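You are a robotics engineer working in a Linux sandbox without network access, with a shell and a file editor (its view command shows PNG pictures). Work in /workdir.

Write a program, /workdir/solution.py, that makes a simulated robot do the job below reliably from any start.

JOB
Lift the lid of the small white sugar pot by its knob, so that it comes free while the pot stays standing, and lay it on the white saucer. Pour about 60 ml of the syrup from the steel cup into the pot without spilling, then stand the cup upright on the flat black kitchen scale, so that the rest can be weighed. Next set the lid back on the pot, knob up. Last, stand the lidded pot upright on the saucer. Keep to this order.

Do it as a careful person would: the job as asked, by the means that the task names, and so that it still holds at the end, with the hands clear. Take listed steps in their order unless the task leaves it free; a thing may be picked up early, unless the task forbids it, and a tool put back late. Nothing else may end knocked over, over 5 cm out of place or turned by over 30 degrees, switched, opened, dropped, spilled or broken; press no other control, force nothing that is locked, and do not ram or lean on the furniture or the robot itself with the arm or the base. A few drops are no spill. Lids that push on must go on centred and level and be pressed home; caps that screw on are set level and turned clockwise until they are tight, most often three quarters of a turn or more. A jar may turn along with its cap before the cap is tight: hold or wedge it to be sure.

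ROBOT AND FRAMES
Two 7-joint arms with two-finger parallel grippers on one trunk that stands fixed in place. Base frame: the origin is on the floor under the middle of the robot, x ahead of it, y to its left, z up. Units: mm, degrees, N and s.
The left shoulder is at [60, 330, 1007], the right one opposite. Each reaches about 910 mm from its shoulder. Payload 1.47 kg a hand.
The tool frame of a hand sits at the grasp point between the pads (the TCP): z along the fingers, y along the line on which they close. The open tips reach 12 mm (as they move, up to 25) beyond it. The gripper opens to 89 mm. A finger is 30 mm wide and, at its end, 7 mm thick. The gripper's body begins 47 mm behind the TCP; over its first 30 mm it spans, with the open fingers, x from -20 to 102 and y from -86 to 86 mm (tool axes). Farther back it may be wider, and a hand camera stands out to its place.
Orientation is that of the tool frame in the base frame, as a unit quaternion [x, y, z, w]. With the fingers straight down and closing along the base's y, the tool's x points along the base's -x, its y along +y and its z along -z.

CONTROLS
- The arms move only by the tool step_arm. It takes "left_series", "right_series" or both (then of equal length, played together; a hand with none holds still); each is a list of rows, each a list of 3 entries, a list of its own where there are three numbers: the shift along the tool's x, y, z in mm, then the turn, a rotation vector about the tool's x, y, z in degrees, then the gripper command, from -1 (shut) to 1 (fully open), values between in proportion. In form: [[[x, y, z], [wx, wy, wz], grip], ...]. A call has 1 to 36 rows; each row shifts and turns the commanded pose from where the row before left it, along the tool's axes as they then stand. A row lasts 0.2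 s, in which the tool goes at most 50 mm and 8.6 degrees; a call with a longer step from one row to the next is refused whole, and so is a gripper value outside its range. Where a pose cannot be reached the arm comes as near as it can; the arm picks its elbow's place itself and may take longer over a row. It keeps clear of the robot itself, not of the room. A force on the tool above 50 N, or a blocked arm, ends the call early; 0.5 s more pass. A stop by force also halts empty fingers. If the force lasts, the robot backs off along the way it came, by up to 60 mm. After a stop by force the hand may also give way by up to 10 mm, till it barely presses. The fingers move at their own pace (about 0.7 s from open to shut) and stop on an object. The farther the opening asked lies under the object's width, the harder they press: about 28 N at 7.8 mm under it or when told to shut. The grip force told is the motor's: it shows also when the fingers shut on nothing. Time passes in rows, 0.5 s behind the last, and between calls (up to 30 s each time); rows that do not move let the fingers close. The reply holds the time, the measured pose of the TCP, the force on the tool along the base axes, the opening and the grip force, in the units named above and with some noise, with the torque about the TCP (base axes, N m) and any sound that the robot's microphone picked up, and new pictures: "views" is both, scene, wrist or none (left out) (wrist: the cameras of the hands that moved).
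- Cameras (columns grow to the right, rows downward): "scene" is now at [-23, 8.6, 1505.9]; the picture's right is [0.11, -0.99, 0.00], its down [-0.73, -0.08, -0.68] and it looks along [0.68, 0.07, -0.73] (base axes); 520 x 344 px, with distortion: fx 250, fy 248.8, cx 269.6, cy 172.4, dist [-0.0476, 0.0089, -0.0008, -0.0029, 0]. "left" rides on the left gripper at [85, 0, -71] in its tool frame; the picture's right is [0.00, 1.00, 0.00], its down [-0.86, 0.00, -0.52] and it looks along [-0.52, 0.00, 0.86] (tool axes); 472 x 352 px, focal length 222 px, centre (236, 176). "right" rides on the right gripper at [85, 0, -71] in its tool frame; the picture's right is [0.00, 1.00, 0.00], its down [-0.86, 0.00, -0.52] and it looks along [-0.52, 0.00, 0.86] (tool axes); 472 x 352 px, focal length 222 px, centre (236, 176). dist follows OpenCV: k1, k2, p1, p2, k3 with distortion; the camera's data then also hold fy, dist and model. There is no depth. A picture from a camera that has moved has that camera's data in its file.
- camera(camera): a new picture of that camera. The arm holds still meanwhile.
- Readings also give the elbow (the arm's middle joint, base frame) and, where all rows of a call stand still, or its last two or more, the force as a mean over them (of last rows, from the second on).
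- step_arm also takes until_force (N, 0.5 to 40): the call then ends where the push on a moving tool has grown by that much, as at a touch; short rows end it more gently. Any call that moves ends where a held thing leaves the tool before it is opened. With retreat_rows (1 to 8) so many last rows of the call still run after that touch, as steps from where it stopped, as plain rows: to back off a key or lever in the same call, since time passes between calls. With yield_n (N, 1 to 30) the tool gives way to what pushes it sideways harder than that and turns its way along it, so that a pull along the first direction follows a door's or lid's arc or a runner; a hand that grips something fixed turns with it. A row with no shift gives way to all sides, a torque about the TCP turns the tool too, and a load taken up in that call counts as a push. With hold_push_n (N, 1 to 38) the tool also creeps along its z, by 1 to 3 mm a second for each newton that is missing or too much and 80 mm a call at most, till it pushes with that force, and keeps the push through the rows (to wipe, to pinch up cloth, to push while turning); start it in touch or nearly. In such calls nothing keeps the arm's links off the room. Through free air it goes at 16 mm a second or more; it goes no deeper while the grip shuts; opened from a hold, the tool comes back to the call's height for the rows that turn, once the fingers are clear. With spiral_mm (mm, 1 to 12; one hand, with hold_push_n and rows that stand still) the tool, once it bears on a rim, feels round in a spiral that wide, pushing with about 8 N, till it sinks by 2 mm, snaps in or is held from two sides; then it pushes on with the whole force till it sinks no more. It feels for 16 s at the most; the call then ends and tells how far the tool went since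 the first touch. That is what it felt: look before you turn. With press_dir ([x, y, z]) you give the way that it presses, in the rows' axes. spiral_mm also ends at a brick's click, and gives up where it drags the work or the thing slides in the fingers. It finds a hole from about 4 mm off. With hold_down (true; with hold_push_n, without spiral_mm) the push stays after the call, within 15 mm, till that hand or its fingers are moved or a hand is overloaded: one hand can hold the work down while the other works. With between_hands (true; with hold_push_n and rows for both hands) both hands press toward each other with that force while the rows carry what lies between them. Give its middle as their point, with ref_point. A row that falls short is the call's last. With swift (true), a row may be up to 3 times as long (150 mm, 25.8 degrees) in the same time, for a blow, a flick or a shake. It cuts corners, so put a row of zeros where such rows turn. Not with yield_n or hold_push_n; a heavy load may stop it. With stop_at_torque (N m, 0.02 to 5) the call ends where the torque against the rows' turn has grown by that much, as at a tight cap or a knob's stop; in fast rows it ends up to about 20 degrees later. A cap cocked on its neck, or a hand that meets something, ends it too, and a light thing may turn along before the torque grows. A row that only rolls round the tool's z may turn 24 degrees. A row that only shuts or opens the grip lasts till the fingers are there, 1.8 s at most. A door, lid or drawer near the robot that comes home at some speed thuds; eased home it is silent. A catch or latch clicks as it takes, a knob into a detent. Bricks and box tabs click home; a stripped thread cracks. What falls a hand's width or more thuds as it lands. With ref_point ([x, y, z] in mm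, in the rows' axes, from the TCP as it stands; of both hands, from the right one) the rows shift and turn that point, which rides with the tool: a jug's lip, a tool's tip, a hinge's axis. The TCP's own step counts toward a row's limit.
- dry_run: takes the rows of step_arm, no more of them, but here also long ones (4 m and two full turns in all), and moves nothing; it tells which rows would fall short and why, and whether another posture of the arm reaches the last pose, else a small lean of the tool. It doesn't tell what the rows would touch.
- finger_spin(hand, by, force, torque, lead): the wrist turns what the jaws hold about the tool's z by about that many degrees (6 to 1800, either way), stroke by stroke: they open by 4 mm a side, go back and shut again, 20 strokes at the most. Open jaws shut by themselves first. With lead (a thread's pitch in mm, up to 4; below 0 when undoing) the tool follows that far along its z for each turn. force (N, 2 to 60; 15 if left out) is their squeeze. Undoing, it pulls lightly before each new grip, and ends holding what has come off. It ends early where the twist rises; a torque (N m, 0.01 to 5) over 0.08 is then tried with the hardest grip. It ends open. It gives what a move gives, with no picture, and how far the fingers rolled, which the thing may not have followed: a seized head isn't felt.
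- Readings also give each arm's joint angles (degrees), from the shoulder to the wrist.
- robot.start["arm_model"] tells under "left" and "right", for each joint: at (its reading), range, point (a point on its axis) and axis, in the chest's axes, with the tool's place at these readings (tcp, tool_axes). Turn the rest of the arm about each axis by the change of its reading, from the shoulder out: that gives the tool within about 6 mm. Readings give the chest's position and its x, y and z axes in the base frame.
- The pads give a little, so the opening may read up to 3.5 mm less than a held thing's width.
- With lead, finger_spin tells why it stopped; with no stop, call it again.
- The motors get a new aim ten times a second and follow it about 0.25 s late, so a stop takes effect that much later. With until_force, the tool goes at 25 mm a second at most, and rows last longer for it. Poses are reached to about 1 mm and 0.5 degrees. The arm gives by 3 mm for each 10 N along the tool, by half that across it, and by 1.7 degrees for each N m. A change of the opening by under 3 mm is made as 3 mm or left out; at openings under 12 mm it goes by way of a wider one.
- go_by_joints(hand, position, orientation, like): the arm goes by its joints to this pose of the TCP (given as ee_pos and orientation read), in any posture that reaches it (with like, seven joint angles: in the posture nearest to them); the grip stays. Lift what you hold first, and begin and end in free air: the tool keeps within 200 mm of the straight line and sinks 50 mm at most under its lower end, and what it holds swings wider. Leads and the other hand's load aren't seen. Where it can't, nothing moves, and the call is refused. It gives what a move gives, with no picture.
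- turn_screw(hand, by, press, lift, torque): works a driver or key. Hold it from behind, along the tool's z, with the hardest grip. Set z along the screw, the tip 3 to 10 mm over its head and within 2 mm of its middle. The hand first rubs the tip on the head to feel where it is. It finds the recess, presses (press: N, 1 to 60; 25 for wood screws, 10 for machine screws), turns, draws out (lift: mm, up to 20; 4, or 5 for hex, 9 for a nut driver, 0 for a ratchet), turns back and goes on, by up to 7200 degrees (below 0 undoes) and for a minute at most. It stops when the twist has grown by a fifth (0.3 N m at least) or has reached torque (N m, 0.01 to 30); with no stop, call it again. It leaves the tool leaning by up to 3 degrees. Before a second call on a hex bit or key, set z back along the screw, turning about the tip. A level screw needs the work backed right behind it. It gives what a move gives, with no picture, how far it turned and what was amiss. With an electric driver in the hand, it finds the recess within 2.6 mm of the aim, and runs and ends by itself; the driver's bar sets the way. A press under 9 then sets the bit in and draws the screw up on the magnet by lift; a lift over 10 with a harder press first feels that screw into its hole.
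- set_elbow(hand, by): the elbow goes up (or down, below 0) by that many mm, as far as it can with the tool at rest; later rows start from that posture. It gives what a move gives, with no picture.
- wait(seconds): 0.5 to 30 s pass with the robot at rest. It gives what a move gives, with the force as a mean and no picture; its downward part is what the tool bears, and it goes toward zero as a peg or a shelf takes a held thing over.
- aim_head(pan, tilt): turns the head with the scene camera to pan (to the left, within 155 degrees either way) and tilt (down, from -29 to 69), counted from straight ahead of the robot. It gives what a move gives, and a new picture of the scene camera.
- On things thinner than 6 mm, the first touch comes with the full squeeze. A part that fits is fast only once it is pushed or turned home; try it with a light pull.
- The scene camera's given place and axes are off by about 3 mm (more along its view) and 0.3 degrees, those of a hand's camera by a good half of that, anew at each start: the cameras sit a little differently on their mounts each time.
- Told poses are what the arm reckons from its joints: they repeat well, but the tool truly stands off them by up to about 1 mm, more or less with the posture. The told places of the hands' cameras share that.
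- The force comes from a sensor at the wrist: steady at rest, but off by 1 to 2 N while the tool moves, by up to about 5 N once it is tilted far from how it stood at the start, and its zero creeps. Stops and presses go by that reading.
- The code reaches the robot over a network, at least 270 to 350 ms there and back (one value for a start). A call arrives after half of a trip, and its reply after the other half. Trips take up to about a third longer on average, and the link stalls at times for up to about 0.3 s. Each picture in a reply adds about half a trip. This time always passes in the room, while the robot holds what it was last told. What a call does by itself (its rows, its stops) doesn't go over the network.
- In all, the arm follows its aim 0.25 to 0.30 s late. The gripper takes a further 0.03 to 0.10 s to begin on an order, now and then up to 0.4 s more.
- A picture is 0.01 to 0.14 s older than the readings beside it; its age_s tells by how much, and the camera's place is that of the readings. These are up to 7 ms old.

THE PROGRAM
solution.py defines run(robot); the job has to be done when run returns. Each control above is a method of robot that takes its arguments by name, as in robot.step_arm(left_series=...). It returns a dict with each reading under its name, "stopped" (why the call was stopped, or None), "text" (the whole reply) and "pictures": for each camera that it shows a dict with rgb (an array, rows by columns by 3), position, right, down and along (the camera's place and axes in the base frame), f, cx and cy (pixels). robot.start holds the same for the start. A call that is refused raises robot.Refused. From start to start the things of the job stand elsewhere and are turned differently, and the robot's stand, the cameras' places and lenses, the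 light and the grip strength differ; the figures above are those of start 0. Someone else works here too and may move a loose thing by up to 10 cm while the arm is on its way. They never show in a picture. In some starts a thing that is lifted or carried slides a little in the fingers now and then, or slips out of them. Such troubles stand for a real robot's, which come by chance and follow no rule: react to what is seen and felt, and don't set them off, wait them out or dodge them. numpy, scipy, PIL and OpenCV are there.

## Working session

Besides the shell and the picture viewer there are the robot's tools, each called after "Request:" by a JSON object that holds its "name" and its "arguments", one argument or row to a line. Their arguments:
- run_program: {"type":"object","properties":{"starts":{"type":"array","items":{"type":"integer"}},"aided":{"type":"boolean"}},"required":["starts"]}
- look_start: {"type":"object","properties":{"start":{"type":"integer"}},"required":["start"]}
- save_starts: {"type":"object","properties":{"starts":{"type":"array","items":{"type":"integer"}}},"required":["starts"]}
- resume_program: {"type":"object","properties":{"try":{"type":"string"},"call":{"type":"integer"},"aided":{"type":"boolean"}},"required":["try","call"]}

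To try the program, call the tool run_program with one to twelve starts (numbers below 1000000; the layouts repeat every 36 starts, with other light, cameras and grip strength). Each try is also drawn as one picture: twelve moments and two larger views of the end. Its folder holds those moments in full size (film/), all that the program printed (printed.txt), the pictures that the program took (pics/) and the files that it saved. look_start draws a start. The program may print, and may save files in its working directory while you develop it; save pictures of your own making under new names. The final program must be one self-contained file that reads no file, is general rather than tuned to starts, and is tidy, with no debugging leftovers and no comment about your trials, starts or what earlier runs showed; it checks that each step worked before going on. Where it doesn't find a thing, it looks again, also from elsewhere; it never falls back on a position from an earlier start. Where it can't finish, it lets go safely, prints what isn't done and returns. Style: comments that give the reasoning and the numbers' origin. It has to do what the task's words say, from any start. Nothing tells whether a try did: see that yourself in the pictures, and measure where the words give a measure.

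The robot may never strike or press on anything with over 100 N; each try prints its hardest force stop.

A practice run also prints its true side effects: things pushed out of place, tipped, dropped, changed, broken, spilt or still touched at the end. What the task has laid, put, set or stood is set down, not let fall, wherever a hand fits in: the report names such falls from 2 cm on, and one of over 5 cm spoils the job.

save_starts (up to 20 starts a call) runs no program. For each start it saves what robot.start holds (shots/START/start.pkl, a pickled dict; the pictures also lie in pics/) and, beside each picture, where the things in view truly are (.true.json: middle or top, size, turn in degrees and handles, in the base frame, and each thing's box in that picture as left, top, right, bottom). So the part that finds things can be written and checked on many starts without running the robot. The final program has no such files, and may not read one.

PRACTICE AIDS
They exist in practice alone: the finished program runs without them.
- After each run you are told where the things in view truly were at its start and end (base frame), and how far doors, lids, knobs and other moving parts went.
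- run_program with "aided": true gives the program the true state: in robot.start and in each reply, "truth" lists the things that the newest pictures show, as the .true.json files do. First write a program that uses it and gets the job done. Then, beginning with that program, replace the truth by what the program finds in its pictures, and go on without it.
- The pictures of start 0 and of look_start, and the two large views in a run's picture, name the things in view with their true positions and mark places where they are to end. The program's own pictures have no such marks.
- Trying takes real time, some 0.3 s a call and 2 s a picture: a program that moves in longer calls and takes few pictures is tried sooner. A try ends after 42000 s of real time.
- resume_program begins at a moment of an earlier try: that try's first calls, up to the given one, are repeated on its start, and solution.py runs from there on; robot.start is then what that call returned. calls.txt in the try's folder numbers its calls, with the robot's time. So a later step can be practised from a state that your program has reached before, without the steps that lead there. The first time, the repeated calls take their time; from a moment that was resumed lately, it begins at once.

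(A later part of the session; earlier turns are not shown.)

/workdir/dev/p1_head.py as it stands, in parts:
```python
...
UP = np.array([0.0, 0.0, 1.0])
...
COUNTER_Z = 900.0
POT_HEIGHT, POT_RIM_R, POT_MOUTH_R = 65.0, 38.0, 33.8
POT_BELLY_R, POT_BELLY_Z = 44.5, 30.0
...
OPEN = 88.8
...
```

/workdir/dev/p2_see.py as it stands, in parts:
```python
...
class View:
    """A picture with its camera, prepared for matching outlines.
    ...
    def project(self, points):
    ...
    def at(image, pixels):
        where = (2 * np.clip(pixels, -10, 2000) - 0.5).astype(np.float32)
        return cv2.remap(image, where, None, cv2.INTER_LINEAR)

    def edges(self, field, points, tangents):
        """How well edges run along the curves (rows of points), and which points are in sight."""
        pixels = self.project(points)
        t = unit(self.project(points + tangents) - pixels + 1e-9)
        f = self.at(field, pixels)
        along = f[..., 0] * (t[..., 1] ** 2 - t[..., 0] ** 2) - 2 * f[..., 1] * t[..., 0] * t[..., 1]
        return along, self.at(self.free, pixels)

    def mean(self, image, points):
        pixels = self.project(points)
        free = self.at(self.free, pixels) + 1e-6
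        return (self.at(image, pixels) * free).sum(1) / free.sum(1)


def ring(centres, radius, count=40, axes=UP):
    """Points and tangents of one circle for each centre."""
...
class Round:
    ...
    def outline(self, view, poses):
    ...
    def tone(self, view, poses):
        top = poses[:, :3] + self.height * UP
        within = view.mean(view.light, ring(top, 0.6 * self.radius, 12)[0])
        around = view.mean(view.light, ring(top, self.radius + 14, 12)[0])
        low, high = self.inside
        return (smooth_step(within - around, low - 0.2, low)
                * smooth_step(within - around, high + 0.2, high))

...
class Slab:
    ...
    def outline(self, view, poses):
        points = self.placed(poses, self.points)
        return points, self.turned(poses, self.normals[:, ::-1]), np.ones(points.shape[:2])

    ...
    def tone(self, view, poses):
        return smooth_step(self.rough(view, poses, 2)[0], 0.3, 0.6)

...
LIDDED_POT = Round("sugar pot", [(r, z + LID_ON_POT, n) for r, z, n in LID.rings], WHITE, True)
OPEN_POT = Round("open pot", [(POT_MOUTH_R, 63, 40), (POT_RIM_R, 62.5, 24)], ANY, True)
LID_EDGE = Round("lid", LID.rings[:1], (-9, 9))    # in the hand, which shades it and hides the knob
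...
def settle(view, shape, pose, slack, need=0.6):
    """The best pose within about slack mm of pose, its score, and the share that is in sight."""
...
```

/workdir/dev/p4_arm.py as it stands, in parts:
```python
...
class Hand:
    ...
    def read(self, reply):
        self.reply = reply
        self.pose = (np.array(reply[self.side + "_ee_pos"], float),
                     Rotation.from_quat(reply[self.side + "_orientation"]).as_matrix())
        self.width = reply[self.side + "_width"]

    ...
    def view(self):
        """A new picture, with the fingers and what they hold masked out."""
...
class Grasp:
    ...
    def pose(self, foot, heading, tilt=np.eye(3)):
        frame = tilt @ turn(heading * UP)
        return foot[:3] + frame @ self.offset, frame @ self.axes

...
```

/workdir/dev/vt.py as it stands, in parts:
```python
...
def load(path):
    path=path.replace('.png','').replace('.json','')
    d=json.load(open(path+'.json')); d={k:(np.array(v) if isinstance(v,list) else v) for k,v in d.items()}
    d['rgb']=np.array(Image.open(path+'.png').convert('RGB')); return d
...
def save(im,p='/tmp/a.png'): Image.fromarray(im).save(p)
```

View /tmp/a.png

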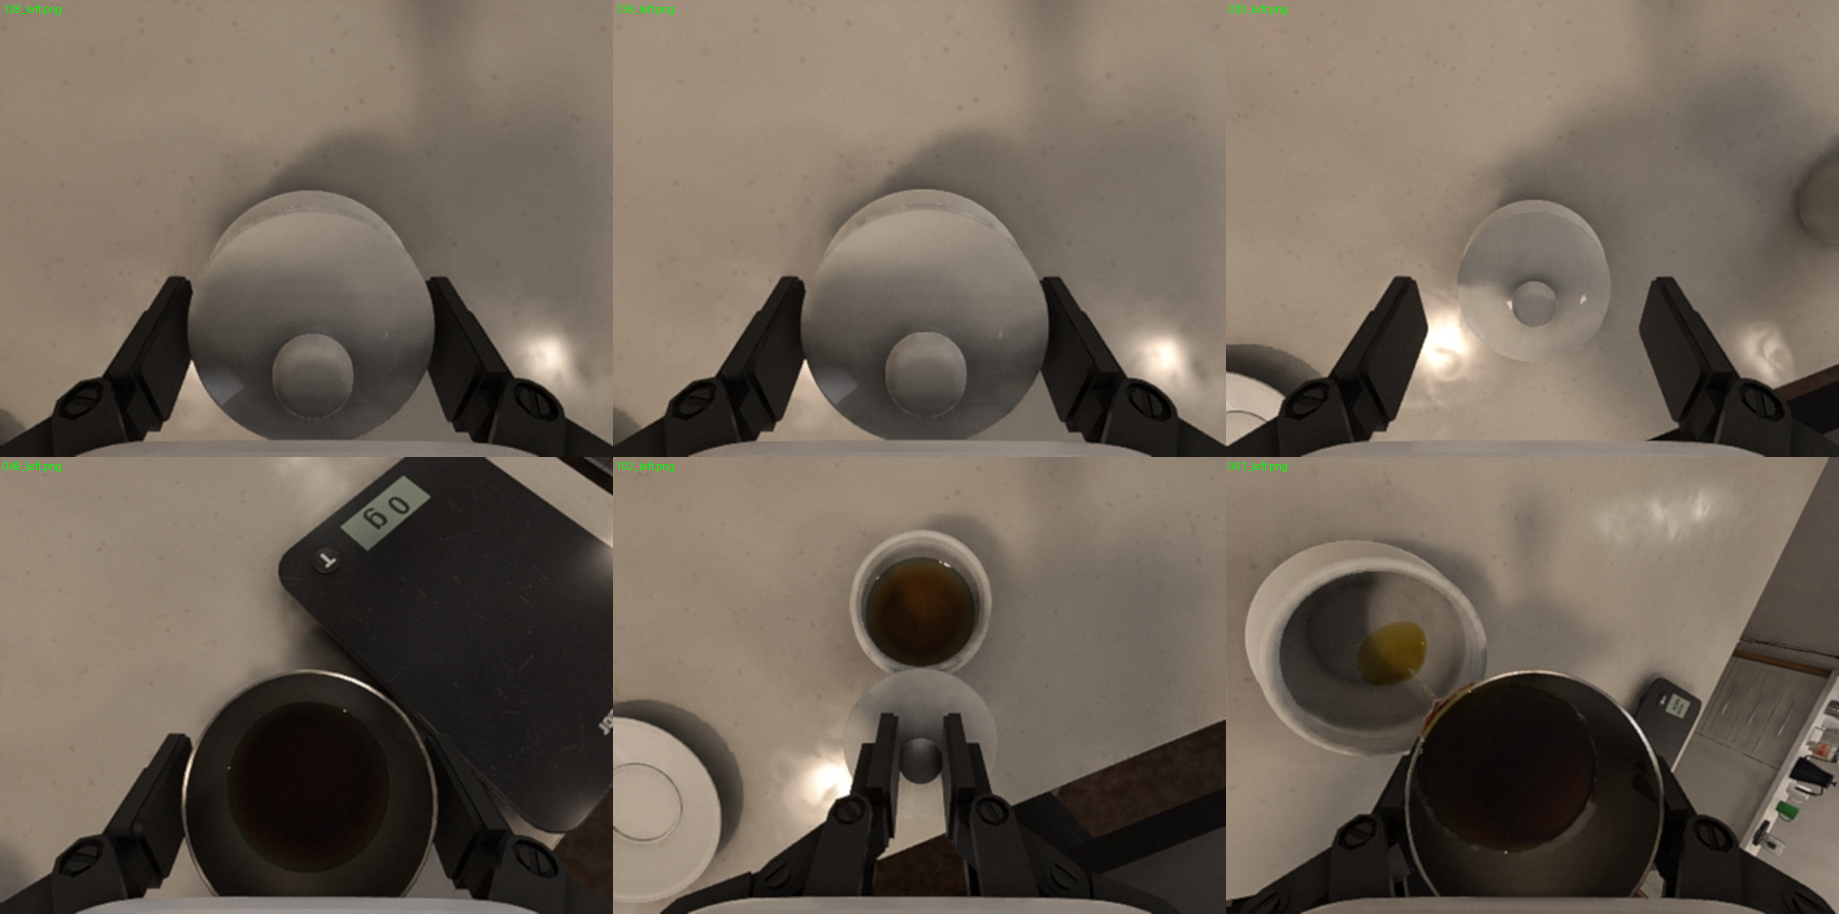

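```bash
cd /workdir/dev; cat > t8.py <<'E'
from vt import *
exec(open('p1_head.py').read()+open('p2_see.py').read())
np.set_printoptions(precision=2,suppress=True,linewidth=200)
def draw(v,sh,pose,col=(0,255,0),im=None,s=4):
    if im is None:
        im=cv2.resize(v.picture['rgb'],None,fx=s,fy=s,interpolation=cv2.INTER_CUBIC)
    P,T,W=sh.outline(v,pose[None])
    for (x,y),w in zip(v.project(P[0])*s,W[0]):
        if w: cv2.circle(im,(int(x),int(y)),1,col,-1)
    return im
def crop(v,im,pose,h,s=4,r=300):
    x,y=(v.project(pose[:3]+h*UP)*s).astype(int); im=np.pad(im,((r,r),(r,r),(0,0))); return im[y:y+2*r,x:x+2*r]
if __name__=='__main__':
    P='../runs/009_start0/pics/'
    me=np.array([.5,-.2,-.6]); pose0=np.array([580.,100,900,0])
    for n in (20,125,128,136):
        v=View(load(P+f'{n:03d}_left'),OPEN,me); p,s,seen=settle(v,LIDDED_POT,pose0,7,.45); print(n,p,s,seen,LIDDED_POT.tone(v,p[None]))
    ims=[]
    for n,w in ((34,OPEN),(54,72),(61,72),(91,OPEN),(102,19.5),(109,19.5)):
        v=View(load(P+f'{n:03d}_left'),w,me); p,s,seen=settle(v,OPEN_POT,pose0,7,.45); print(n,p,s,seen)
        ims.append(crop(v,draw(v,OPEN_POT,pose0),pose0,60))
    save(np.vstack([np.hstack(ims[:3]),np.hstack(ims[3:])]))
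E
python3 t8.py
```

```text
20 [580.08 100.08 900.    -0.5 ] 0.7037507222525935 1.0 [1.]
125 [579.9  100.26 900.     0.  ] 0.7273013050824229 1.0 [1.]
128 [579.05 100.35 900.    -1.12] 0.3685820688024742 0.6666666666666666 [0.54]
136 [579.05 100.54 900.    -1.69] 0.37294329610416954 0.6799395161290323 [0.57]
34 [582.57 104.57 900.     0.44] 0.08974545905414652 0.05405405405405406
54 [581.7  100.26 900.     3.  ] 0.7636216683145406 0.9743589743589743
61 [581.47  98.65 900.     2.94] 0.5582823265897437 0.948051948051948
91 [581.17  98.63 900.     0.56] 0.9226478655605448 1.0
102 [582.67  97.7  900.    -2.62] 0.8108169689209946 1.0
109 [579.33 100.   900.    -3.  ] 0.8269029159250566 1.0Traceback (most recent call last):
  File "/workdir/dev/t8.py", line 22, in <module>
    save(np.vstack([np.hstack(ims[:3]),np.hstack(ims[3:])]))
         ~~~~~~~~~^^^^^^^^^^^^^^^^^^^^^^^^^^^^^^^^^^^^^^^^^
    return _nx.concatenate(arrs, 0, dtype=dtype, casting=casting)
           ~~~~~~~~~~~~~~~^^^^^^^^^^^^^^^^^^^^^^^^^^^^^^^^^^^^^^^
ValueError: all the input array dimensions except for the concatenation axis must match exactly, but along dimension 1, the array at index 0 has size 1549 and the array at index 1 has size 1800
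```

View /tmp/a.png

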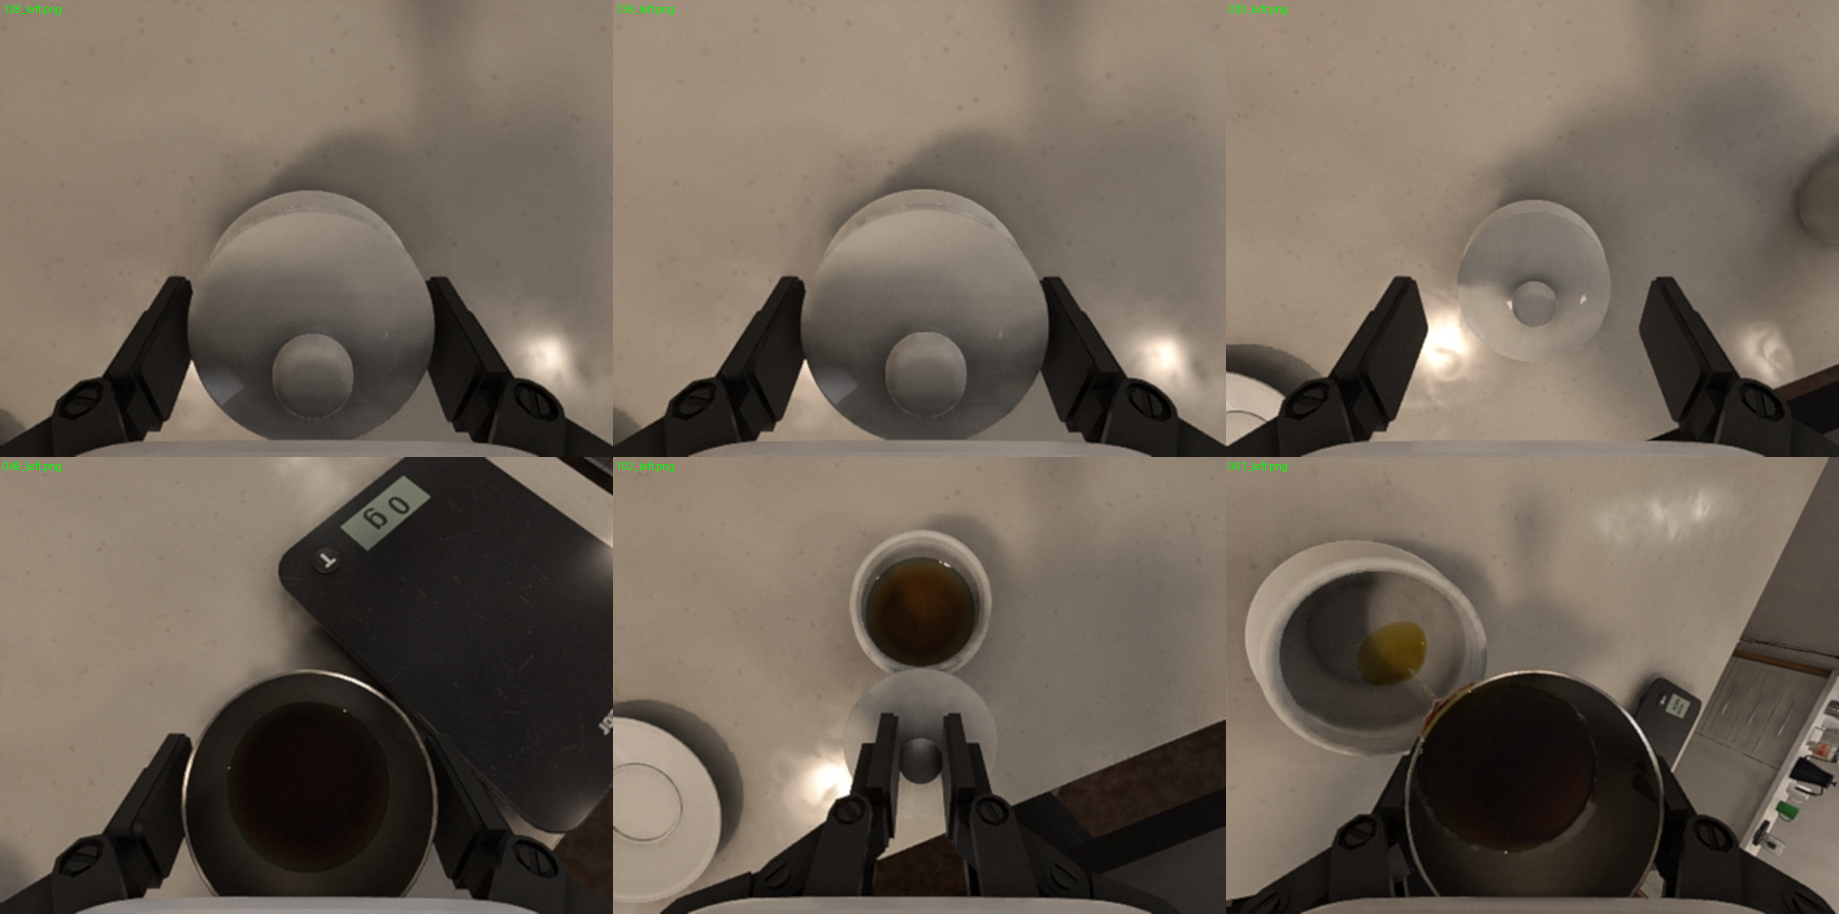

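```bash
cd /workdir/dev; sed -i 's/((34,OPEN)/((36,OPEN)/' t8.py; python3 t8.py | tail -6
```

```text
36 [580. 100. 900.   3.] 0.938106764817478 1.0
54 [581.7  100.26 900.     3.  ] 0.7636216683145406 0.9743589743589743
61 [581.47  98.65 900.     2.94] 0.5582823265897437 0.948051948051948
91 [581.17  98.63 900.     0.56] 0.9226478655605448 1.0
102 [582.67  97.7  900.    -2.62] 0.8108169689209946 1.0
109 [579.33 100.   900.    -3.  ] 0.8269029159250566 1.0
```

View /tmp/a.png

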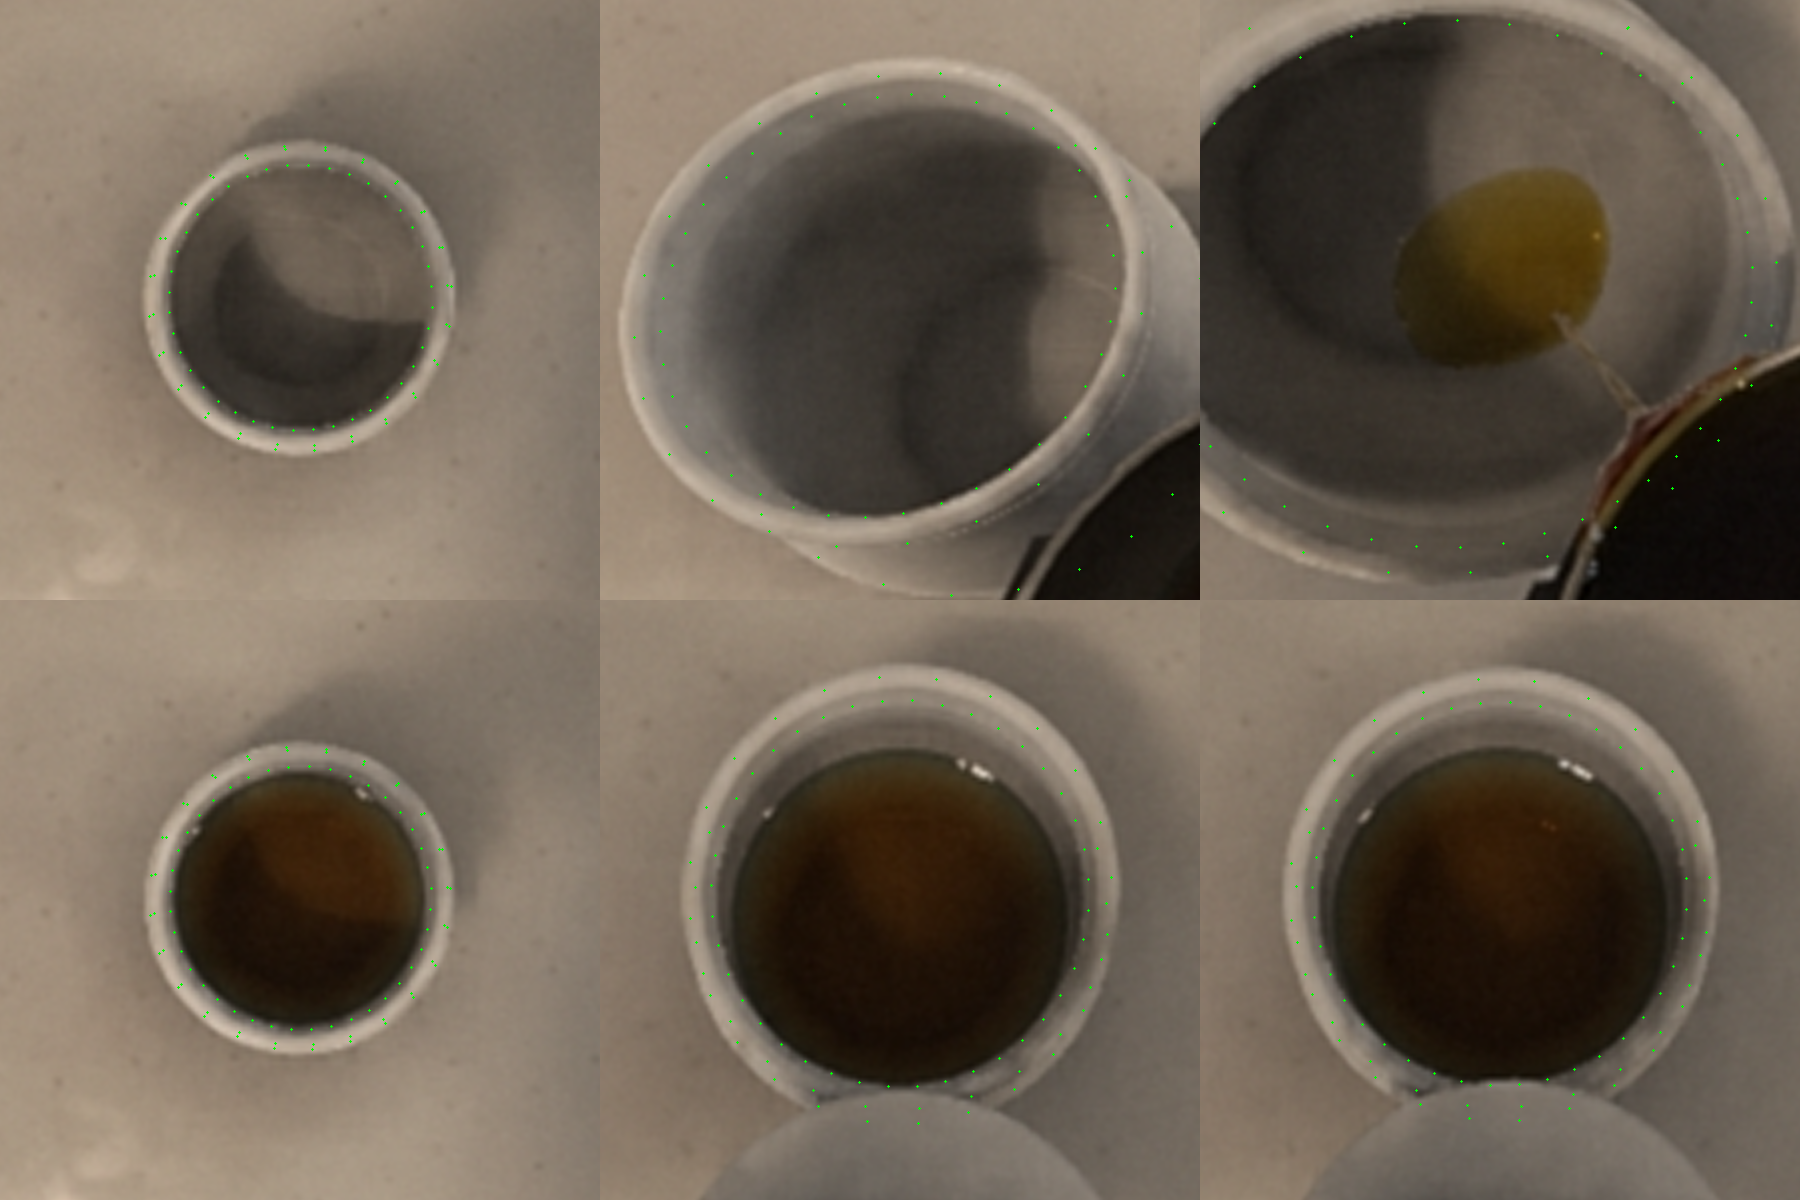

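```bash
cd /workdir/dev; cat > t9.py <<'E'
from t8 import *
P='../runs/009_start0/pics/'
me=np.array([.5,-.2,-.6]); c=np.array([580.,100,900])
vs=[View(load(P+f'{n:03d}_left'),w,me) for n,w in ((36,OPEN),(54,72),(59,72),(61,72),(91,OPEN),(102,19.5),(109,19.5))]
rs=np.arange(31,44,.5); zs=np.arange(58,68.1,1)
print('   ',' '.join(f'{r:4.1f}' for r in rs))
for z in zs:
    row=[]
    for r in rs:
        pts,t=ring((c+z*UP)[None],r,96)
        row.append(np.mean([ (lambda a,f:(a*f).sum()/f.sum())(*v.edges(v.sharp,pts,t)) for v in vs]))
    print(f'{z:3.0f}',' '.join(f'{x*1000:4.0f}' for x in row))
print('signed')
for z in zs:
    row=[]
    for r in rs:
        a=ring((c+z*UP)[None],r+.6,96)[0]; b=ring((c+z*UP)[None],r-.6,96)[0]
        row.append(np.mean([np.tanh((v.at(v.light,v.project(a))-v.at(v.light,v.project(b)))/.1).mean() for v in vs]))
    print(f'{z:3.0f}',' '.join(f'{x*100:4.0f}' for x in row))
E
python3 t9.py
```

```text
    31.0 31.5 32.0 32.5 33.0 33.5 34.0 34.5 35.0 35.5 36.0 36.5 37.0 37.5 38.0 38.5 39.0 39.5 40.0 40.5 41.0 41.5 42.0 42.5 43.0 43.5
 58  149  162  193  240  306  362  350  312  263  229  219  212  200  177  143  116  108  135  181  214  224  203  155   95   51   37
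 59  143  164  202  264  326  355  338  295  246  222  221  217  201  165  132  114  119  162  204  221  216  179  122   69   41   35
 60  148  169  212  278  330  350  322  275  235  222  224  220  198  156  123  115  142  187  213  220  198  150   93   53   36   32
 61  154  176  221  283  331  342  308  257  232  229  230  219  194  151  117  122  163  204  216  210  174  124   73   44   28   23
 62  157  184  230  285  324  327  294  245  234  239  235  221  186  138  116  133  184  213  214  192  154   99   58   30   19   18
 63  162  191  240  285  312  306  276  246  244  253  242  215  163  122  122  154  200  213  207  177  126   74   40   22   18   17
 64  167  198  249  288  296  281  261  257  269  261  236  196  137  115  136  181  210  210  190  149   97   54   32   20   18   16
 65  169  207  256  284  278  260  264  278  281  258  219  173  122  118  163  204  209  195  164  123   76   44   27   18   16   15
 66  175  219  260  273  266  259  273  285  276  251  202  150  119  146  178  198  203  176  140  103   61   37   23   16   14   14
 67  185  229  261  267  261  265  278  280  267  237  186  146  136  153  175  195  193  159  125   82   49   32   20   15   14   14
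 68  199  241  259  261  259  272  275  271  255  220  179  147  138  153  178  190  176  144  109   67   41   27   20   15   15   15
signed
 58   26   35   48   60   68   68   71   71   65   57   54   54   52   46   33   17    0  -20  -38  -47  -49  -46  -35  -20   -3    4
 59   27   39   50   62   68   71   72   68   61   57   56   55   52   43   28   10   -9  -29  -43  -49  -48  -42  -30  -13   -0    4
 60   30   41   52   61   68   73   72   66   60   58   58   57   51   39   22    3  -20  -39  -48  -50  -46  -37  -24   -9    1    4
 61   33   41   52   62   68   72   72   64   60   60   61   59   51   35   15   -8  -31  -47  -52  -50  -43  -33  -18   -5    3    6
 62   33   40   52   62   68   71   70   65   62   64   64   61   49   28    3  -21  -42  -53  -53  -49  -41  -26  -11    0    6    7
 63   34   42   53   62   67   69   66   66   69   69   68   61   43   17  -12  -35  -50  -57  -54  -47  -33  -17   -4    3    7    7
 64   35   44   55   60   66   65   65   70   75   75   69   57   34    4  -26  -48  -59  -56  -49  -39  -24  -11   -1    5    7    7
 65   38   47   57   60   62   64   69   75   79   78   67   50   23  -14  -42  -57  -59  -51  -42  -31  -19   -7    2    6    8    7
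 66   40   49   58   60   61   65   73   78   79   76   65   40    5  -30  -50  -57  -53  -46  -36  -26  -15   -5    3    7    8    8
 67   43   52   60   60   62   69   75   77   77   71   54   25   -9  -37  -50  -53  -50  -43  -32  -21  -11   -2    4    8    9    7
 68   47   55   60   60   65   71   76   76   71   60   41   13  -15  -38  -50  -51  -47  -38  -28  -16   -7    0    5    7    8    8
```

```bash
cd /workdir/dev; python3 - <<'E'
import re
s=open('p2_see.py').read()
s=s.replace('''        low, high = self.inside
        return''','''        low, high = self.inside
        low -= 0.6 * (np.linalg.norm(top[0] - view.eye) < 150)    # so near, the hand shades it
        return''')
s=s.replace('[(POT_MOUTH_R, 63, 40), (POT_RIM_R, 62.5, 24)]','[(POT_MOUTH_R, POT_HEIGHT, 40), (POT_RIM_R, 64.5, 40)]')
open('p2_see.py','w').write(s)
s=open('p1_head.py').read()
s=s.replace('65.0, 38.0, 33.8','65.0, 39.2, 35.2')
open('p1_head.py','w').write(s)
E
python3 t8.py; python3 - <<'E'
import json
for t in json.load(open('/workdir/shots/0/pics/000_scene.true.json')): print(t)
E
```

```text
20 [580.08 100.08 900.    -0.5 ] 0.7037507222525935 1.0 [1.]
125 [579.9  100.26 900.     0.  ] 0.7273013050824229 1.0 [1.]
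128 [579.05 100.35 900.    -1.12] 0.6838699276266551 0.6666666666666666 [1.]
136 [579.05 100.54 900.    -1.69] 0.6557592918216629 0.6799395161290323 [1.]
36 [579.94 100.19 900.     0.94] 0.9540620911398672 1.0
54 [580.79  99.91 900.    -0.75] 0.8038891090497287 0.978494623655914
61 [581.21  98.9  900.    -1.94] 0.5126636378240599 0.9333852703651685
91 [580.   100.19 900.     1.19] 0.9586747471797229 1.0
102 [581.    99.18 900.    -2.94] 0.7903832576587412 1.0
109 [580.97  99.18 900.    -2.81] 0.753232152885943 1.0
time_s
things
```

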